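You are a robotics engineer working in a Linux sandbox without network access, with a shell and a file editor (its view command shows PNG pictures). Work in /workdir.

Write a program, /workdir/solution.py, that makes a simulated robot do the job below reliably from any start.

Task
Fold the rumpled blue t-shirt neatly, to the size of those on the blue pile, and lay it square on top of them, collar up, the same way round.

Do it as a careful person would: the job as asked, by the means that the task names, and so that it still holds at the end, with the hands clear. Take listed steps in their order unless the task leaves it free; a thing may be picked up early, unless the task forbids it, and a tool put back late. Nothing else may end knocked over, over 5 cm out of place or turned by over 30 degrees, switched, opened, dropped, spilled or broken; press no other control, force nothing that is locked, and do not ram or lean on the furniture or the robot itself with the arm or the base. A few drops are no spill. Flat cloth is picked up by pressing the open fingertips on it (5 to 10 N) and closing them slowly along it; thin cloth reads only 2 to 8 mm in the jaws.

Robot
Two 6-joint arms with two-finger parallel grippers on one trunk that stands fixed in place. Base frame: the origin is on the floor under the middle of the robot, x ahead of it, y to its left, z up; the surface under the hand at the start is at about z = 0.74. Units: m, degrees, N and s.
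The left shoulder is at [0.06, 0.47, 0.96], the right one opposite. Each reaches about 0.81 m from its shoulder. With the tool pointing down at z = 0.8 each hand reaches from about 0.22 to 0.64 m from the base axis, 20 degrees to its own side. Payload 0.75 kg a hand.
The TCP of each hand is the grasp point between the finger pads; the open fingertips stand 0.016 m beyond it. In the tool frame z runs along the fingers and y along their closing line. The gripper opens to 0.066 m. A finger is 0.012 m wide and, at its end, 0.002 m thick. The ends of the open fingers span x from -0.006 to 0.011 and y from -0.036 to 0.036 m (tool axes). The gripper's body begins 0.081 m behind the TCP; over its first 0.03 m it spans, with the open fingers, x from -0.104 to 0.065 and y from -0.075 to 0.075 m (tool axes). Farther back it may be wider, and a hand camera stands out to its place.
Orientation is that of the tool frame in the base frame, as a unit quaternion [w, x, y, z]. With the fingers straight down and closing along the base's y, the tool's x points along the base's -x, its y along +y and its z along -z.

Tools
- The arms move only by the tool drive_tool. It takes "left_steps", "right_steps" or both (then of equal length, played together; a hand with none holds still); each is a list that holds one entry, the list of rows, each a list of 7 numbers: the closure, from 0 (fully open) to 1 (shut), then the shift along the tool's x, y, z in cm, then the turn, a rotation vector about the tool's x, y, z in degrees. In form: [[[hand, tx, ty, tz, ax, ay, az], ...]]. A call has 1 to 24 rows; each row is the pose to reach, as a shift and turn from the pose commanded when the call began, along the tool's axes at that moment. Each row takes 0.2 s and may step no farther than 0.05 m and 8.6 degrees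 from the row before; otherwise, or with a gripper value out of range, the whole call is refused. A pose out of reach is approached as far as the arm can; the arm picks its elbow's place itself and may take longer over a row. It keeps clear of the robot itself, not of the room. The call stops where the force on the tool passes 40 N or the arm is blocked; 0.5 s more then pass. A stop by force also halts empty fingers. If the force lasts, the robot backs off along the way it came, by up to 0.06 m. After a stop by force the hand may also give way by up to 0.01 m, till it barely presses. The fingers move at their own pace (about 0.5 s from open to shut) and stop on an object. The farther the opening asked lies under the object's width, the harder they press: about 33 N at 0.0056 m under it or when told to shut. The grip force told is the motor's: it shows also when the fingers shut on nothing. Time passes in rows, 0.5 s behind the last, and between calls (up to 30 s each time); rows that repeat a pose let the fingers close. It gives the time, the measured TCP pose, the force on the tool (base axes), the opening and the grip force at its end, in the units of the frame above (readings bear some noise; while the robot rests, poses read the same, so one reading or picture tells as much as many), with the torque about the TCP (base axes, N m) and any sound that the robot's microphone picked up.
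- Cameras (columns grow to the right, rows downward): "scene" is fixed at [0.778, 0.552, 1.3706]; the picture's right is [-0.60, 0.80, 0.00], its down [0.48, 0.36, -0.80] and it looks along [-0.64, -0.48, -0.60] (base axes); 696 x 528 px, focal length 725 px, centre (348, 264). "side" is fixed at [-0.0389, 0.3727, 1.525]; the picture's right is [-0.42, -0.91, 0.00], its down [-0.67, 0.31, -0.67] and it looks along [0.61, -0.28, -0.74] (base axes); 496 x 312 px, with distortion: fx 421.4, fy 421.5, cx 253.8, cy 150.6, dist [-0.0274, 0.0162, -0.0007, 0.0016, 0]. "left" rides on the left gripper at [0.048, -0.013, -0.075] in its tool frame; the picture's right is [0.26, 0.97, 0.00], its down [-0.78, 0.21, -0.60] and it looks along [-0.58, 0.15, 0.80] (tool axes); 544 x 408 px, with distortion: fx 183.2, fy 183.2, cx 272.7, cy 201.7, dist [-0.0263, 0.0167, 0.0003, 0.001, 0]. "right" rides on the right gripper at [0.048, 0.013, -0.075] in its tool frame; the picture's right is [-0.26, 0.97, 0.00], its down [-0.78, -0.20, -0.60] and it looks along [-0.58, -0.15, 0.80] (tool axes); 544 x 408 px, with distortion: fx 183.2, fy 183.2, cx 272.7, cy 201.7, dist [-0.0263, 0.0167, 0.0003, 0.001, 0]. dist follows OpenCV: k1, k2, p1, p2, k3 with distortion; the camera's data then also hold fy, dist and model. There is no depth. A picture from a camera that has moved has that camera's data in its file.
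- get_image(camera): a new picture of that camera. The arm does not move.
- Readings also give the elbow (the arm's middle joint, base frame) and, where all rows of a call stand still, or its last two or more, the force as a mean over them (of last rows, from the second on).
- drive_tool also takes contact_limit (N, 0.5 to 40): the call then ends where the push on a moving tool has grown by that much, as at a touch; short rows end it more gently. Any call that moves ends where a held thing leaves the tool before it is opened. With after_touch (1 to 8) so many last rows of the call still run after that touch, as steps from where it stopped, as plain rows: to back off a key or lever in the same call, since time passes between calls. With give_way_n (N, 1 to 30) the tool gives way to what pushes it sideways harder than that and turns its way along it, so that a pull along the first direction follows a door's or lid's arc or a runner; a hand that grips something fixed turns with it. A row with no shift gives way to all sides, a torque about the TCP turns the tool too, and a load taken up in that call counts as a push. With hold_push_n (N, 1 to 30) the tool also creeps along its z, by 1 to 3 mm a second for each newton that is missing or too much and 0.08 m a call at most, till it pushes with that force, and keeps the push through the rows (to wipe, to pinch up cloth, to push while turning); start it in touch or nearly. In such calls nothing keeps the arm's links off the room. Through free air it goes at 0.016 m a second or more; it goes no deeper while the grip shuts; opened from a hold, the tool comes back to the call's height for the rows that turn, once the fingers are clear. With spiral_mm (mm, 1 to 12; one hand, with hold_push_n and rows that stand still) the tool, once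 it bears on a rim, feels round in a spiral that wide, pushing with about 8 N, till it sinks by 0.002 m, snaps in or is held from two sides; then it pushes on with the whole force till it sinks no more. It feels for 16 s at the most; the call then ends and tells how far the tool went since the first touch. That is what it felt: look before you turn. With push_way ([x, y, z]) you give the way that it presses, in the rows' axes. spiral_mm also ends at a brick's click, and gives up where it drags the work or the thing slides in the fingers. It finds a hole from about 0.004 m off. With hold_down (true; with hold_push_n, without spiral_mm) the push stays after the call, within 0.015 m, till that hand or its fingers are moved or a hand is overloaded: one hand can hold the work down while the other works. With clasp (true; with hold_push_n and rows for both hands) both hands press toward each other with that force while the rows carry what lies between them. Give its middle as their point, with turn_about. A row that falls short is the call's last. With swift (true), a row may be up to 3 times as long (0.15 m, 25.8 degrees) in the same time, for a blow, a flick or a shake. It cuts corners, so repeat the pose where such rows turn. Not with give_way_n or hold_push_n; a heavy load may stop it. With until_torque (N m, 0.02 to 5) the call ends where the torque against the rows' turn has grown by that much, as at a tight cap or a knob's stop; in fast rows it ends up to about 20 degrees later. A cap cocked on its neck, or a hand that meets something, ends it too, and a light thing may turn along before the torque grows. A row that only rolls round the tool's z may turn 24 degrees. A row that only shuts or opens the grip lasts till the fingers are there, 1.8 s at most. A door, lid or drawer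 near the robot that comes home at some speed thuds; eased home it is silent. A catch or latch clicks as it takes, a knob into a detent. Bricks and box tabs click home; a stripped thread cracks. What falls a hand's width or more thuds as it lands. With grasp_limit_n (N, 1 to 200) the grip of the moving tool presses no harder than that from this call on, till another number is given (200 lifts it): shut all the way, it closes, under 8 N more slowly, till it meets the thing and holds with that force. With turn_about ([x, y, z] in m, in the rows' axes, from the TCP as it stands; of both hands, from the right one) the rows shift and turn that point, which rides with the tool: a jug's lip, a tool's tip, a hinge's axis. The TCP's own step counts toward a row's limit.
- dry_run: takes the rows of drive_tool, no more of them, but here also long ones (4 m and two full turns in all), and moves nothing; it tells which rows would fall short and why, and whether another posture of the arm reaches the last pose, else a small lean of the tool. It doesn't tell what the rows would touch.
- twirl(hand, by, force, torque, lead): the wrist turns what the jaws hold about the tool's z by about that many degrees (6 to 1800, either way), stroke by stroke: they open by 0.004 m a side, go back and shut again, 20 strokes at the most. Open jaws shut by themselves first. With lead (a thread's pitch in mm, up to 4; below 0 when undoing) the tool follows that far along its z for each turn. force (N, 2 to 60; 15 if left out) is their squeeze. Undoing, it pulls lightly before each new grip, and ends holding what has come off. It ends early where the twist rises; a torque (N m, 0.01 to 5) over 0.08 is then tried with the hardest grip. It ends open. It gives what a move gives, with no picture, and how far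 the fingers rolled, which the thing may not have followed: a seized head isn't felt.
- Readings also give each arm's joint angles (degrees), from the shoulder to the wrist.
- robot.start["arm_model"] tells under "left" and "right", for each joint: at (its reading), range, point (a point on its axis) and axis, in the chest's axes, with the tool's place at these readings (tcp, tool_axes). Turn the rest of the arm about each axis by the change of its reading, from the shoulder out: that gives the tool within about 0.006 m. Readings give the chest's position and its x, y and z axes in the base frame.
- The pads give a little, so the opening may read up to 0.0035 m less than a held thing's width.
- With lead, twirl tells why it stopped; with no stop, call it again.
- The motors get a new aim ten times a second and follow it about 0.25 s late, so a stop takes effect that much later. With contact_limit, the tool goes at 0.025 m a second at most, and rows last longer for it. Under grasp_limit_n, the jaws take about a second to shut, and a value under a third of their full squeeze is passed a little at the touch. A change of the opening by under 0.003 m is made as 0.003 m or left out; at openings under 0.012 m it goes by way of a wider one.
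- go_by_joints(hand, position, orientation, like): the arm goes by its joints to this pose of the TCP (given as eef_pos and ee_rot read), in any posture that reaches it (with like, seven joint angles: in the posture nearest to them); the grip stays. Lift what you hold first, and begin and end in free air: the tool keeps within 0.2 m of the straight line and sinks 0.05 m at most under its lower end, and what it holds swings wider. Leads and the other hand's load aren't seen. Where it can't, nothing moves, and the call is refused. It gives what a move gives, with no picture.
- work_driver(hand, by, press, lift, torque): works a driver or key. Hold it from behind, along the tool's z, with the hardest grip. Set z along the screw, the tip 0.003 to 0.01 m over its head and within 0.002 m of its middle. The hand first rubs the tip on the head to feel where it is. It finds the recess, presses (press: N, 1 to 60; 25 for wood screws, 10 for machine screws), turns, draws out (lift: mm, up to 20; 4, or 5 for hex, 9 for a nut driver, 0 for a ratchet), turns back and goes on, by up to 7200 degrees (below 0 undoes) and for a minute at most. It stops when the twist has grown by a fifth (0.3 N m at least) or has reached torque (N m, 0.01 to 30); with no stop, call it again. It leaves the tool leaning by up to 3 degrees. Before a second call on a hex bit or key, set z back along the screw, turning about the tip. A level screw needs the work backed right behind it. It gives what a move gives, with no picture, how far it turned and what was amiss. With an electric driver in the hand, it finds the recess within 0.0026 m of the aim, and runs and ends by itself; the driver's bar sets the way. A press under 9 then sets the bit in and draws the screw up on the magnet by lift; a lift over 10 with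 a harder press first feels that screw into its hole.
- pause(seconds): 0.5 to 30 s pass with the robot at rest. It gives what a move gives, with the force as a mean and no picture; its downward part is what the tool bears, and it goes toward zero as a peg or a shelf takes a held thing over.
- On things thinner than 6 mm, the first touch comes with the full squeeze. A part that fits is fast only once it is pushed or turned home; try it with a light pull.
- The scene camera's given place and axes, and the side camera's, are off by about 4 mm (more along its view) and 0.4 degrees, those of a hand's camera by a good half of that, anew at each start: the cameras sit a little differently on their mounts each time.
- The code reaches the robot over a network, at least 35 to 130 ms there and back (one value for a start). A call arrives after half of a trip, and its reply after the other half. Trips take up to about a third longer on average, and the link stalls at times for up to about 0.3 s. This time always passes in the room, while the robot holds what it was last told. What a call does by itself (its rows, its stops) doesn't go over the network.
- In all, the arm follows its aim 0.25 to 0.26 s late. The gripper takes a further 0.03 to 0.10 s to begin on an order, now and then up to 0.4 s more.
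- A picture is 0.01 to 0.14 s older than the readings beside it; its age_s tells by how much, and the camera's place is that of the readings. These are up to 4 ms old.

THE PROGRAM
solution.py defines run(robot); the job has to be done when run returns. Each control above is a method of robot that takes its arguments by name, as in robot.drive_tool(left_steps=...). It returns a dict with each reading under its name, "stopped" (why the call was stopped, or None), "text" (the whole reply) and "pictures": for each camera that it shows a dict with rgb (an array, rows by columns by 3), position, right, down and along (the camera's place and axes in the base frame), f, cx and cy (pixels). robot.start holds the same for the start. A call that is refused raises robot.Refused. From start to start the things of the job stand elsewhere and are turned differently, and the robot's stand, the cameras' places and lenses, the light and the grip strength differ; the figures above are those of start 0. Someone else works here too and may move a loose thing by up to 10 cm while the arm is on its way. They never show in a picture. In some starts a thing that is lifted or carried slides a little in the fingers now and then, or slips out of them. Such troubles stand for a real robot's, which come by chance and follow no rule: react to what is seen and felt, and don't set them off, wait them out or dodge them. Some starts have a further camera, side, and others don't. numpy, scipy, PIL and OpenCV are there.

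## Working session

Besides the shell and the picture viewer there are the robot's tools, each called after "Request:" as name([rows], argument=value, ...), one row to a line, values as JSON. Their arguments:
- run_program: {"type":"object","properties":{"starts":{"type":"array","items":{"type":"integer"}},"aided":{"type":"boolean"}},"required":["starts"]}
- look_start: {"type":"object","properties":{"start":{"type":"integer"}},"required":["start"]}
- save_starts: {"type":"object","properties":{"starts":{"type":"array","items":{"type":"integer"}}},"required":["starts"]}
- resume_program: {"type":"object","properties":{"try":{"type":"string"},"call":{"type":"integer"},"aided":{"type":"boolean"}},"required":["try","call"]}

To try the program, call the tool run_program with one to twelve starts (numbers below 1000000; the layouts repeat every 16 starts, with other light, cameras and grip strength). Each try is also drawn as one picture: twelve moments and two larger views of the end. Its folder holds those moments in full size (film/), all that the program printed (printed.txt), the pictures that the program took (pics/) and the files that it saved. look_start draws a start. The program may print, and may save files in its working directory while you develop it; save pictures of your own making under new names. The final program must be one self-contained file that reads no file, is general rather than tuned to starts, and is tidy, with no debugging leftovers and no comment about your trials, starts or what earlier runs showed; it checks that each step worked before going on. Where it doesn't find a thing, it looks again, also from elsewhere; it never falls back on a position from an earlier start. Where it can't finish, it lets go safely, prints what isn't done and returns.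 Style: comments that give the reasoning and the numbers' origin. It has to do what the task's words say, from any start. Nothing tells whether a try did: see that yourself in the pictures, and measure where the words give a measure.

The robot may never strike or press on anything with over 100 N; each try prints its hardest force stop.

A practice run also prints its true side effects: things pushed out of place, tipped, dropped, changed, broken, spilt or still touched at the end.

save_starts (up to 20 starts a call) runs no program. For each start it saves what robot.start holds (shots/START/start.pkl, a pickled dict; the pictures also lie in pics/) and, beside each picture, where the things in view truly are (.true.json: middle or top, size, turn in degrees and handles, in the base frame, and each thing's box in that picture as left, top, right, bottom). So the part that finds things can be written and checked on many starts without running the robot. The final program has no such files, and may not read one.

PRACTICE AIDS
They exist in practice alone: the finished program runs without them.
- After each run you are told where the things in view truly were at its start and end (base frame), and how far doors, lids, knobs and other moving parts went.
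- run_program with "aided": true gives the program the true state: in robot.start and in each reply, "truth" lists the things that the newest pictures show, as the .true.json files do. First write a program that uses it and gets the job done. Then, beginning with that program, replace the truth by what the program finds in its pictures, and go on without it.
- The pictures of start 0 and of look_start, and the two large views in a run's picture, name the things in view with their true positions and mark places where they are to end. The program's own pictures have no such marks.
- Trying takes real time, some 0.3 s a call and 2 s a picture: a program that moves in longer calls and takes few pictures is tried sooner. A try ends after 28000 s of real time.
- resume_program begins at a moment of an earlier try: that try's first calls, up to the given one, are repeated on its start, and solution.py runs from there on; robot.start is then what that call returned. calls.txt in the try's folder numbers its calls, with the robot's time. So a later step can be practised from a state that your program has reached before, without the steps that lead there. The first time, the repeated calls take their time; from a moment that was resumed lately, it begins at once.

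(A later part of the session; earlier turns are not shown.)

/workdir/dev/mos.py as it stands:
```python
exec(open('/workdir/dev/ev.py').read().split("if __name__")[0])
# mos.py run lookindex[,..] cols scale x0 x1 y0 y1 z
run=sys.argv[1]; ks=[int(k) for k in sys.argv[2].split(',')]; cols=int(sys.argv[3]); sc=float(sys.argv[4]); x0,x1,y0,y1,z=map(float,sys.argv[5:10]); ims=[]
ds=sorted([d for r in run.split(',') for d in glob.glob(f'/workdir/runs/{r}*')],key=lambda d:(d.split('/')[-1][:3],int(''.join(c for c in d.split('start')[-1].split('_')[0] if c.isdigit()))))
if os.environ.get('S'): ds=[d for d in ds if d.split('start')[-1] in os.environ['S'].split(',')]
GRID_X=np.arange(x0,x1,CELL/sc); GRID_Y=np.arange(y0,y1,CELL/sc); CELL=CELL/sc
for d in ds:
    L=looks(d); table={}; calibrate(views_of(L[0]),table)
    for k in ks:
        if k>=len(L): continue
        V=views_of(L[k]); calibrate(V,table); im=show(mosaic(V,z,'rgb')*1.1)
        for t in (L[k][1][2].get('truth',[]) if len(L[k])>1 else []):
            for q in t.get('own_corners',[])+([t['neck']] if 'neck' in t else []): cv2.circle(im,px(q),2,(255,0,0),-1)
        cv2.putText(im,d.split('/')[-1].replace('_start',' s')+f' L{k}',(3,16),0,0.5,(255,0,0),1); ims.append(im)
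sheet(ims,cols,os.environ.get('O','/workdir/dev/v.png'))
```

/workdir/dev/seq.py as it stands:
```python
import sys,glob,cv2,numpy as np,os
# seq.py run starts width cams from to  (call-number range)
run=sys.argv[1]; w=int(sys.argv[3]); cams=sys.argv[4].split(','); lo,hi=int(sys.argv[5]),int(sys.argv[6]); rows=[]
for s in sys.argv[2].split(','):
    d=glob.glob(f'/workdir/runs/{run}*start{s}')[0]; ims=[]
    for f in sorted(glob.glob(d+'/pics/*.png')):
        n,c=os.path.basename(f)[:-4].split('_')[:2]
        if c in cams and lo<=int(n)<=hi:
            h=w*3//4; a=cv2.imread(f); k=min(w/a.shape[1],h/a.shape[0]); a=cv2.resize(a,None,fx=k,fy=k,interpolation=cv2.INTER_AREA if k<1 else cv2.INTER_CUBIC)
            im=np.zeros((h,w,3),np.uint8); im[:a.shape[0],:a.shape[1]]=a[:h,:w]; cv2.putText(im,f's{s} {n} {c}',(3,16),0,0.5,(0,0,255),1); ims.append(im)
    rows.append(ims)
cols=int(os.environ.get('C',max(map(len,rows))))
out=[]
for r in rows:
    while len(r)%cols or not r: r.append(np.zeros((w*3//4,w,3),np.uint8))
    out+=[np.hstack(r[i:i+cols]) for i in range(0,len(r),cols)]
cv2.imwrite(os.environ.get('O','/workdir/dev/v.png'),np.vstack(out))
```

```bash
cd /workdir && grep -v "^   pic" runs/011_start7/dbg.txt | cut -c1-170 | sed -n 75,200p
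```

```text
[42 release t=69.1 real=798] 
    l [0.448 0.3   1.198] off [-2. -0. -2.] F[-5.  3. -4.] w0.0 
    r [0.571 0.064 0.84 ] off [ -8.  -2. -35.] F[-1.  0. -5.] w0.0259 
[43 look t=72.2 real=808] 
    l [0.362 0.328 1.121] off [ 2. -2. -9.] F[10. -5.  7.] w0.0 
    r [ 0.361 -0.14   1.086] off [  1.  -0. -14.] F[ 0.  1. -5.] w0.0 
[46 look t=73.5 real=812] 
    l [0.439 0.306 1.196] off [-11.   6.  -4.] F[-10.   6. -11.] w0.0 
    r [ 0.443 -0.14   1.188] off [-7. -0.  8.] F[-11.  -9. -12.] w0.0 
edge 2.0825652797308956 [ 0.40648597 -0.07136415] [0.38238164 0.59150479]
   scoop 25 0.015 {'left': [0.392, 0.574]}
[49 s-over t=78.5 real=823] 
    l [0.4   0.574 0.784] off [2. 0. 5.] F[2. 1. 1.] w0.0659 
    r [ 0.444 -0.14   1.19 ] off [-6. -0. 10.] F[-9. -8. -9.] w0.0 
[50 s-down t=79.6 real=825] 
    l [0.4   0.576 0.755] off [ 4.  2. 10.] F[-17.  -9.  29.] w0.066 
    r [ 0.445 -0.14   1.19 ] off [-5. -0. 10.] F[-8. -8. -9.] w0.0 
[52 s-slide t=80.7 real=828] stopped in row 3 (left hand): the force on the tool passed its limit a
    l [0.401 0.577 0.755] off [-36.   2.  10.] F[-8. -5. 13.] w0.066 
    r [ 0.445 -0.14   1.189] off [-5. -0.  9.] F[8. 6. 9.] w0.0 
   slid {'left': [-38.0, 1.0, 0.0]}
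[54 shut t=89.8 real=960] 
    l [0.401 0.577 0.755] off [0. 0. 0.] F[-3.  0.  1.] w0.0032 
    r [ 0.445 -0.139  1.188] off [-5.  1.  8.] F[4. 4. 4.] w0.0 
[56 move t=93.7 real=1026] 
    l [0.551 0.298 0.97 ] off [-6.  2. -3.] F[-12.   5.  -3.] w0.0029 
    r [ 0.445 -0.139  1.188] off [-5.  1.  8.] F[3. 3. 3.] w0.0 
[59 move t=97.3 real=1106] 
    l [0.428 0.01  0.781] off [-1.  3. -1.] F[ 2. -3.  3.] w0.0024 
    r [ 0.445 -0.139  1.188] off [-5.  1.  8.] F[2. 2. 3.] w0.0 
[62 release t=99.2 real=1140] 
    l [0.391 0.014 0.849] off [ -7.   7. -33.] F[-1.  2. -6.] w0.0264 
    r [ 0.445 -0.139  1.188] off [-5.  1.  8.] F[2. 2. 3.] w0.0 
[63 move t=100.9 real=1143] 
    l [0.376 0.195 0.987] off [ -4.  -5. -13.] F[ 8. -9.  2.] w0.0 
    r [ 0.445 -0.139  1.188] off [-5.  1.  8.] F[2. 2. 1.] w0.0 
[64 look t=102.7 real=1146] 
    l [0.356 0.326 1.116] off [ -4.  -4. -14.] F[-1. -1. -6.] w0.0 
    r [ 0.361 -0.136  1.102] off [1. 4. 2.] F[10. 10.  5.] w0.0 
[67 look t=104.2 real=1151] 
    l [0.448 0.302 1.204] off [-2.  2.  4.] F[-11.   6. -13.] w0.0 
    r [ 0.44  -0.145  1.183] off [-10.  -5.   3.] F[-0. -0.  3.] w0.0 
pile at [ 0.46058621 -0.28673764] 1.4 size 0.27 0.352 goal [ 0.44 -0.29] -65
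[70 push over t=109.0 real=1163] 
    l [0.449 0.302 1.205] off [-1.  2.  5.] F[-8.  4. -9.] w0.0 
    r [ 0.525 -0.105  0.771] off [-3.  2.  6.] F[-14. -14.   3.] w0.0658 
[71 push t=112.8 real=1172] 
    l [0.449 0.301 1.206] off [-1.  1.  6.] F[-8.  4. -7.] w0.0 
    r [ 0.564 -0.24   0.744] off [-3. 10.  1.] F[-1. -1.  1.] w0.0658 
[72 push off t=114.7 real=1176] 
    l [0.449 0.301 1.206] off [-1.  1.  6.] F[-6.  3. -6.] w0.0 
    r [ 0.572 -0.223  0.856] off [ -7.  -3. -24.] F[ 0. -1. -6.] w0.0658 
pushed [(array([0.07125, 0.143  ]), array([ 0., -1.]), np.float64(0.08)), (array([-0.10125, -0.143  ]), array([0., 1.]), np.float64(0.05)), (array([ 0.183, -0.09 ]), arra
[73 look t=117.1 real=1180] 
    l [0.365 0.329 1.129] off [ 5. -1. -1.] F[11. -6.  7.] w0.0 
    r [ 0.358 -0.141  1.085] off [ -2.  -1. -15.] F[ 0.  1. -5.] w0.0 
[75 look t=118.3 real=1183] 
    l [0.44  0.305 1.196] off [-10.   5.  -4.] F[-10.   6. -10.] w0.0 
    r [ 0.441 -0.144  1.188] off [-9. -4.  8.] F[-12. -10. -12.] w0.0 
pile at [ 0.4484464 -0.3531343] -24.0 size 0.273 0.352 goal [ 0.44 -0.29] -65
[77 push over t=123.1 real=1192] 
    l [0.442 0.304 1.198] off [-8.  4. -2.] F[-7.  4. -7.] w0.0 
    r [ 0.288 -0.468  0.771] off [4. 6. 6.] F[ 2. -2.  5.] w0.0659 
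[78 push t=126.9 real=1202] 
    l [0.442 0.303 1.198] off [-8.  3. -2.] F[-5.  3. -6.] w0.0 
    r [ 0.296 -0.346  0.75 ] off [-3.  4.  6.] F[-6. -4.  5.] w0.0659 
[79 push off t=128.8 real=1206] 
    l [0.442 0.303 1.198] off [-8.  3. -2.] F[-5.  3. -5.] w0.0 
    r [ 0.272 -0.373  0.878] off [-5.  1. -2.] F[ 1.  2. -6.] w0.0659 
pushed [(array([-0.10125, -0.143  ]), array([0., 1.]), np.float64(0.05)), (array([0.1  , 0.143]), array([ 0., -1.]), np.float64(0.02)), (array([ 0.183, -0.09 ]), array([-
[80 look t=131.2 real=1209] 
    l [0.36  0.331 1.121] off [ 0.  1. -9.] F[10. -6.  7.] w0.0 
    r [ 0.355 -0.145  1.109] off [-5. -5.  9.] F[-8. -8. -7.] w0.0 
[82 look t=132.6 real=1213] 
    l [0.442 0.302 1.198] off [-8.  2. -2.] F[-10.   7. -12.] w0.0 
    r [ 0.446 -0.139  1.174] off [-4.  1. -6.] F[-11.  -9. -11.] w0.0 
pile at [ 0.47516923 -0.313876  ] -46.1 size 0.271 0.349 goal [ 0.44 -0.29] -65
[84 push over t=137.0 real=1220] 
    l [0.442 0.302 1.199] off [-8.  2. -1.] F[-7.  4. -7.] w0.0 
    r [ 0.656 -0.229  0.758] off [ 3. 13. -7.] F[-19.  -8.   4.] w0.066 
[85 push t=139.3 real=1225] 
    l [0.442 0.302 1.199] off [-8.  2. -1.] F[ -9.   5. -11.] w0.0 
    r [ 0.628 -0.274  0.75 ] off [ 5. 15. -7.] F[-20.  -6.   3.] w0.066 
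[86 push off t=141.2 real=1228] 
    l [0.442 0.301 1.199] off [-8.  1. -1.] F[-8.  5. -8.] w0.0 
    r [ 0.647 -0.264  0.841] off [ -0.   6. -39.] F[ 0.  0. -6.] w0.066 
pushed [(array([0.07125, 0.143  ]), array([ 0., -1.]), np.float64(0.02)), (array([ 0.183, -0.09 ]), array([-1.,  0.]), np.float64(0.04))] expect (array([ 0.46010126, -0.3
[87 look t=143.8 real=1232] 
    l [0.36  0.329 1.121] off [-0. -1. -9.] F[10. -6.  6.] w0.0 
    r [ 0.366 -0.137  1.076] off [  6.   3. -24.] F[ 0.  1. -4.] w0.0 
[89 look t=145.0 real=1235] 
    l [0.439 0.301 1.196] off [-11.   1.  -4.] F[ -9.   6. -10.] w0.0 
    r [ 0.441 -0.141  1.189] off [-9. -1.  9.] F[-11. -11. -12.] w0.0 
pile at [ 0.46623872 -0.32209246] -50.7 size 0.274 0.352 goal [ 0.44 -0.29] -65
[91 push over t=150.0 real=1245] 
    l [0.441 0.3   1.198] off [-9.  0. -2.] F[-5.  4. -5.] w0.0 
    r [ 0.533 -0.539  0.77 ] off [-1.  8.  5.] F[ 2. -0.  3.] w0.0659 
[92 push t=152.6 real=1256] 
    l [0.441 0.3   1.198] off [-9. -0. -2.] F[-5.  3. -4.] w0.0 
    r [ 0.455 -0.494  0.751] off [10.  5.  6.] F[14. -7. 10.] w0.066 
[93 push off t=154.5 real=1265] 
    l [0.442 0.3   1.198] off [-8. -0. -2.] F[-4.  3. -4.] w0.0 
    r [ 0.451 -0.519  0.863] off [ -8.   9. -17.] F[-0. -0. -6.] w0.0659 
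pushed [(array([ 0.183, -0.09 ]), array([-1.,  0.]), np.float64(0.04))] expect (array([ 0.444963  , -0.28833896]), np.float64(-64.8197679046215))
[94 look t=157.6 real=1270] 
    l [0.358 0.33  1.122] off [-2. -0. -8.] F[ 9. -4.  5.] w0.0 
    r [ 0.355 -0.142  1.107] off [-5. -2.  7.] F[-8. -9. -9.] w0.0 
[96 look t=159.1 real=1273] 
    l [0.442 0.305 1.198] off [-8.  5. -2.] F[-11.   6. -12.] w0.0 
    r [ 0.446 -0.14   1.173] off [-4.  0. -7.] F[-7. -6. -5.] w0.0 
pile at [ 0.43669684 -0.2750628 ] -61.6 size 0.269 0.345 goal [ 0.44 -0.29] -65
half 5.3767054280507445 [ 0.41657237 -0.07258142] [0.3823685  0.29083468] 0.3650221514918093
   scoop 25 0.025 {'right': [0.413, 0.012], 'left': [0.385, 0.263]}
[98 s-over t=163.7 real=1281] 
    l [0.393 0.27  0.782] off [1. 6. 3.] F[ 2. -2.  3.] w0.0659 
    r [0.426 0.023 0.782] off [ 6. 10.  2.] F[1. 3. 4.] w0.066 
[99 s-down t=164.9 real=1290] 
    l [0.392 0.267 0.756] off [ 1. 10.  9.] F[-18.  12.  32.] w0.066 
    r [0.421 0.017 0.759] off [ 8. 14. 11.] F[ 2.  6. 17.] w0.0655 
[102 s-slide t=165.8 real=1306] stopped in row 2 (left hand): the force on the tool passed its limit a
    l [0.391 0.267 0.756] off [-49.   5.   9.] F[-4.  0.  9.] w0.066 
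    r [0.421 0.017 0.759] off [-42.  10.  12.] F[-2. -2.  5.] w0.0659 
   slid {'right': [-48.0, -1.0, 5.0], 'left': [-50.0, -1.0, 1.0]}
[105 shut t=174.2 real=1462] 
    l [0.392 0.267 0.757] off [ 1. -0.  1.] F[-0.  1.  1.] w0.0037 
    r [0.421 0.018 0.76 ] off [0. 0. 0.] F[-0. -2.  1.] w0.0036 
```

```bash
cd /workdir && S=0,2,5,7,8,15 python dev/mos.py 011 1,3,4 3 1.0 0.25 0.85 -0.25 0.70 0.748
```

```text
(no output)
```

View /workdir/dev/v.png

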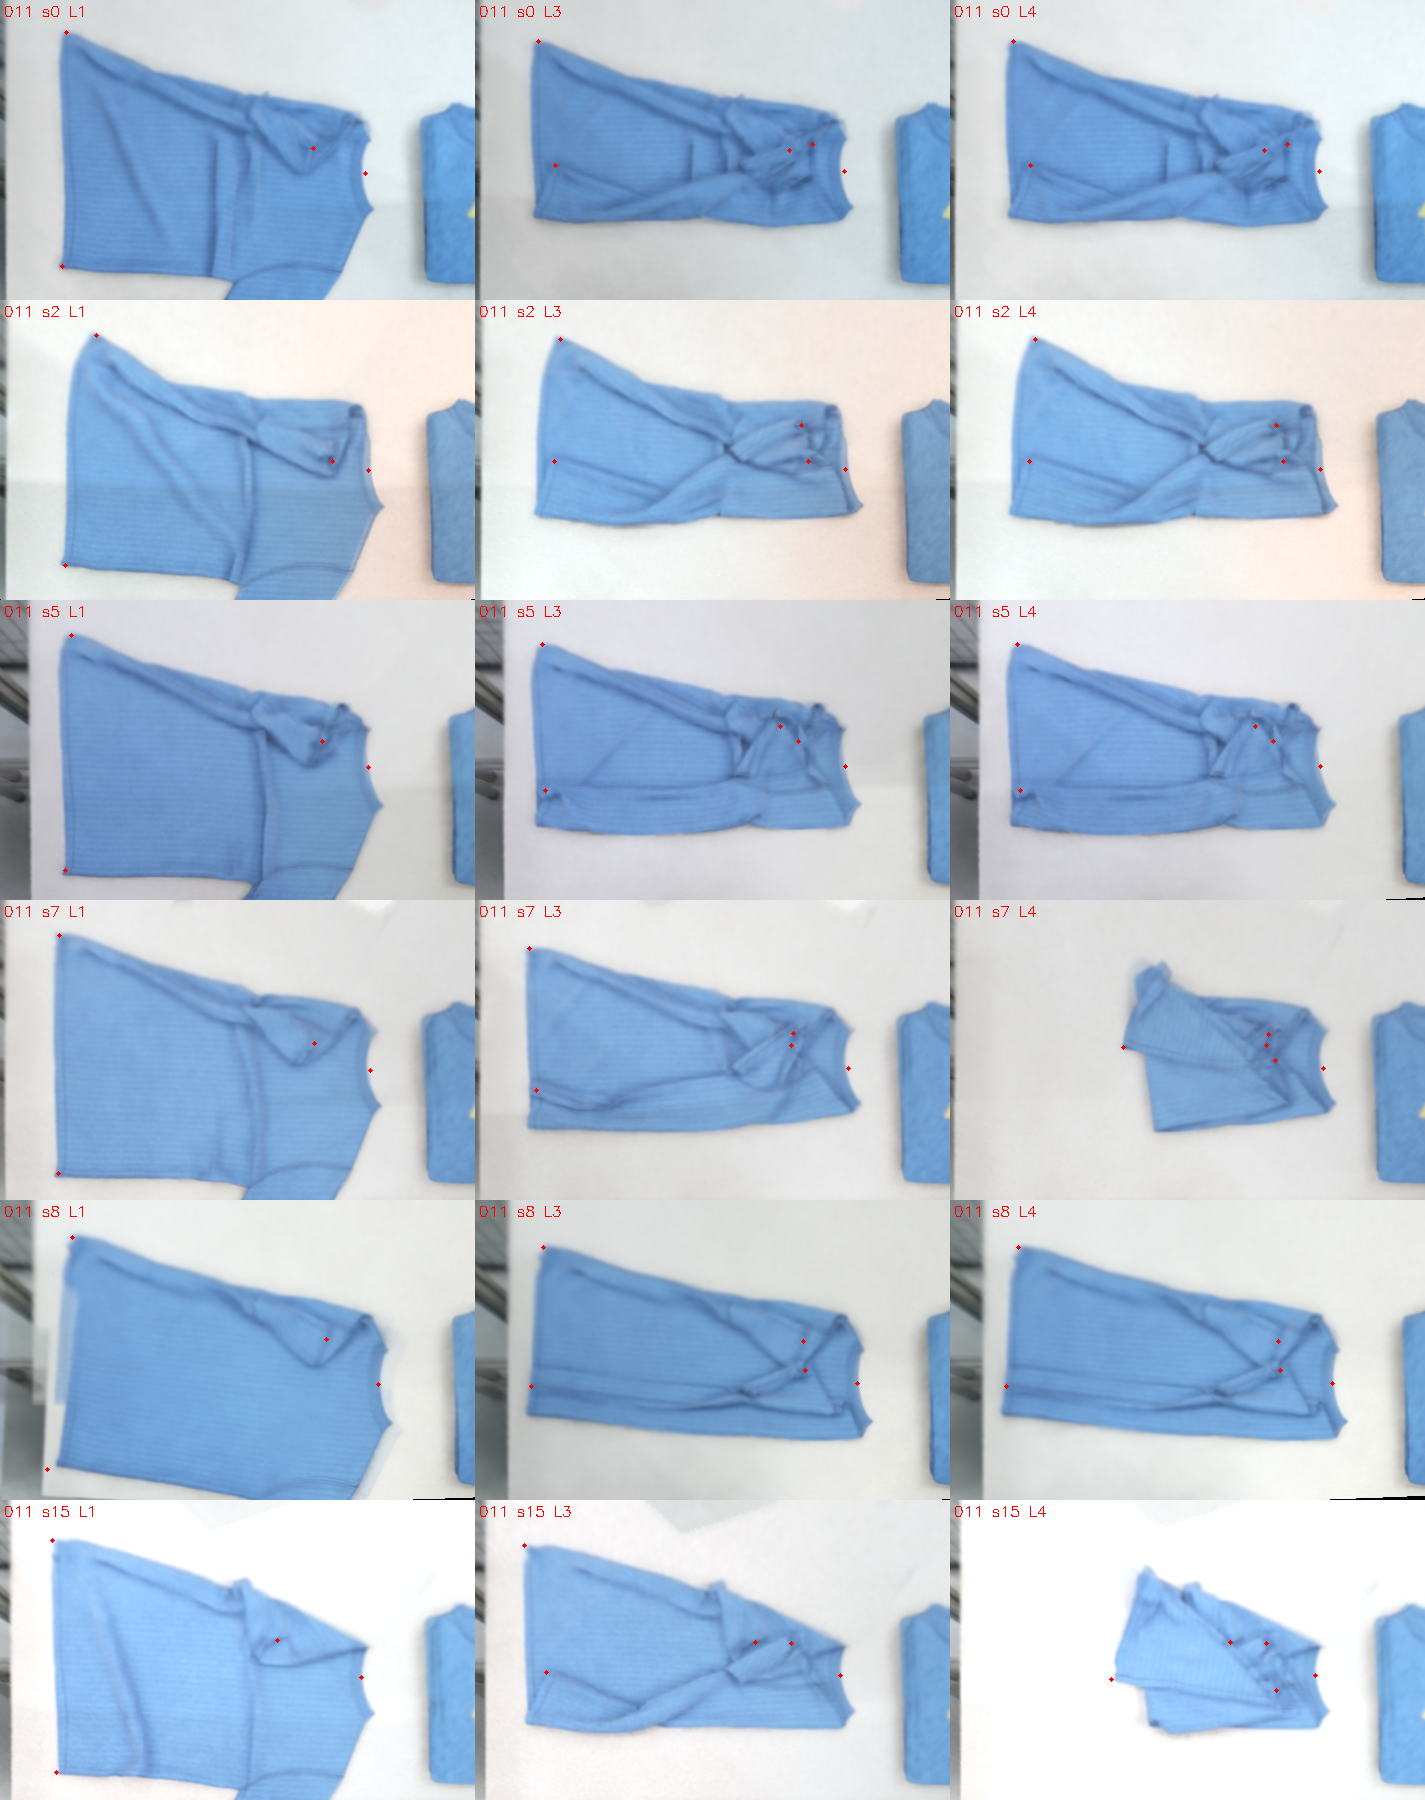

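```bash
cd /workdir && ls runs/011_start7/pics | tr '\n' ' ' && C=5 python dev/seq.py 011 7 380 scene,side,left,right 50 135
```

```text
000_left.json 000_left.png 000_right.json 000_right.png 000_scene.json 000_scene.png 000_side.json 000_side.png 002_left.json 002_left.png 003_right.json 003_right.png 005_left.json 005_left.png 006_right.json 006_right.png 010_left.json 010_left.png 011_right.json 011_right.png 017_side.json 017_side.png 018_scene.json 018_scene.png 023_left.json 023_left.png 024_right.json 024_right.png 026_left.json 026_left.png 027_right.json 027_right.png 031_left.json 031_left.png 032_right.json 032_right.png 039_left.json 039_left.png 040_right.json 040_right.png 042_left.json 042_left.png 043_right.json 043_right.png 047_right.json 047_right.png 054_left.json 054_left.png 055_right.json 055_right.png 057_left.json 057_left.png 058_right.json 058_right.png 062_left.json 062_left.png 064_left.json 064_left.png 067_left.json 067_left.png 069_scene.json 069_scene.png 070_left.json 070_left.png 072_scene.json 072_scene.png 073_left.json 073_left.png 078_left.json 078_left.png 079_right.json 079_right.png 081_left.json 081_left.png 082_right.json 082_right.png 089_right.json 089_right.png 091_right.json 091_right.png 097_right.json 097_right.png 099_right.json 099_right.png 105_right.json 105_right.png 108_right.json 108_right.png 114_right.json 114_right.png 116_right.json 116_right.png 120_right.json 120_right.png 121_left.json 121_left.png 123_right.json 123_right.png 124_left.json 124_left.png 127_right.json 127_right.png 128_left.json 128_left.png 130_scene.json 130_scene.png 131_left.json 131_left.png 132_right.json 132_right.png 134_scene.json 134_scene.png 135_side.json 135_side.png 138_scene.json 138_scene.png 139_side.json 139_side.png 141_scene.json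 141_scene.png 142_side.json 142_side.png 144_left.json 144_left.png 145_right.json 145_right.png 146_side.json 146_side.png 151_right.json 151_right.png 153_right.json 153_right.png 154_side.json 154_side.png 155_scene.json 155_scene.png 161_right.json 161_right.png 163_right.json 163_right.png 169_right.json 169_right.png 171_right.json 171_right.png 
```

View /workdir/dev/v.png

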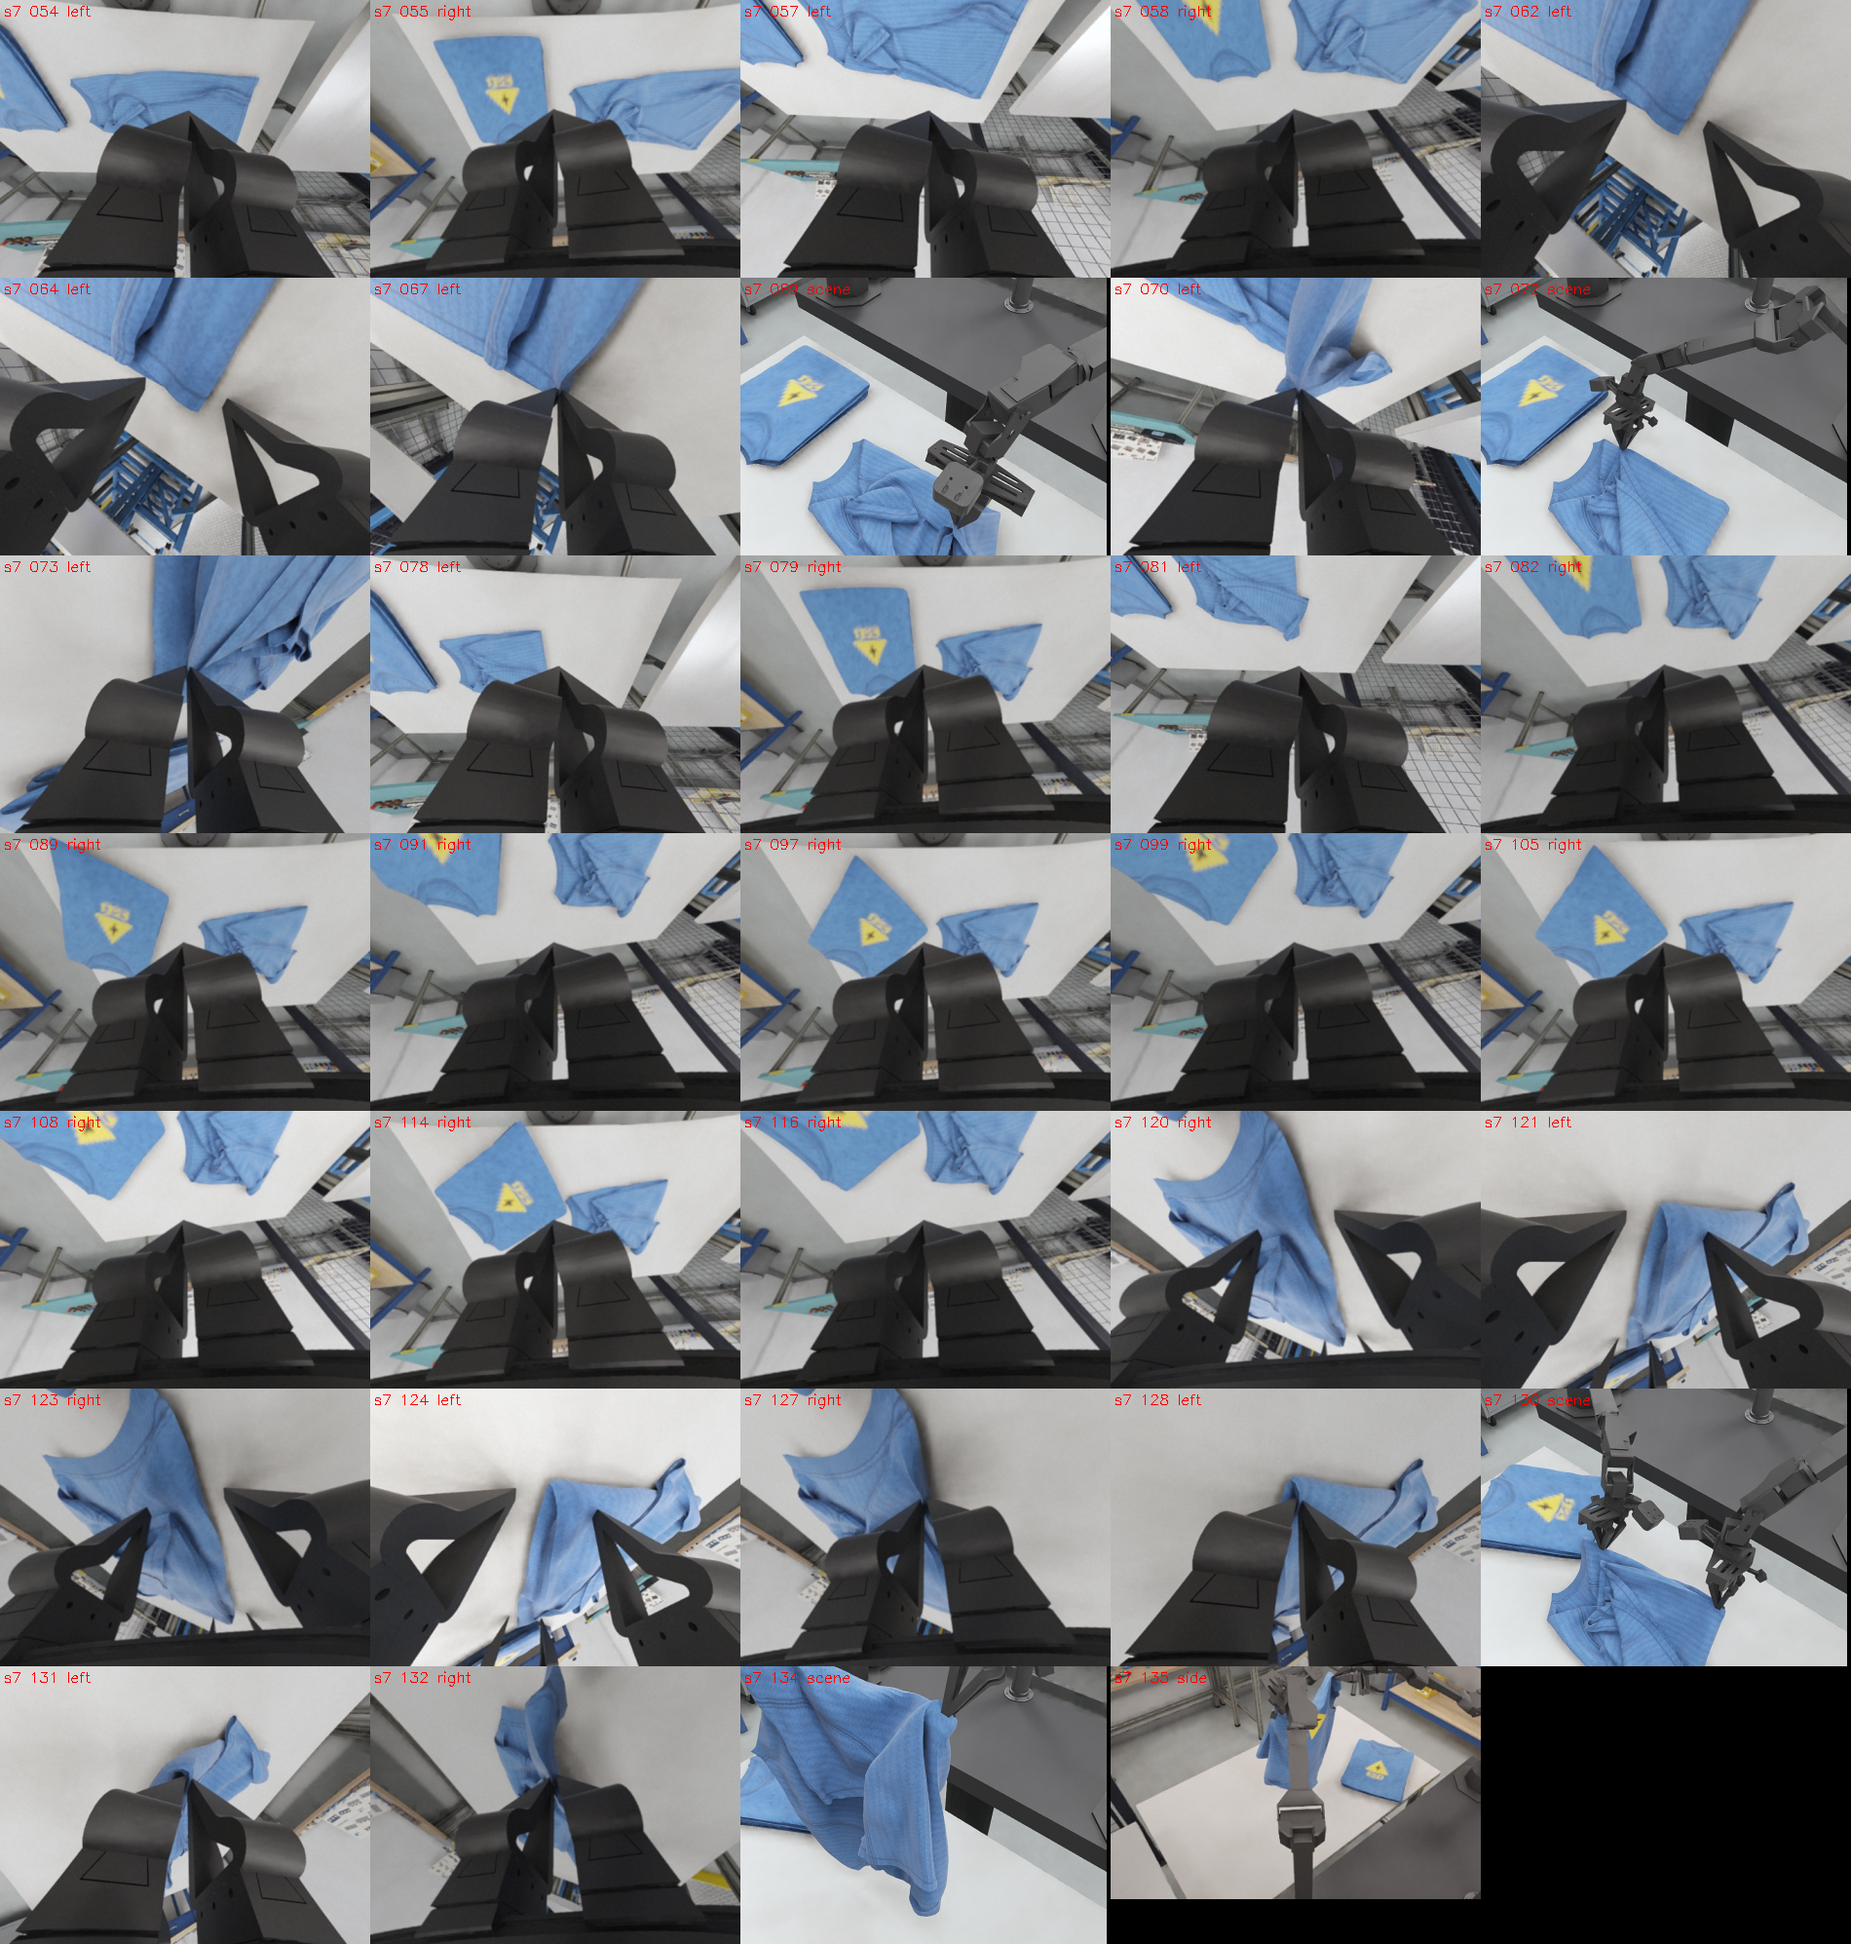

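```bash
cd /workdir && C=3 python dev/seq.py 011 7 600 scene,side,right 134 171
```

```text
(no output)
```

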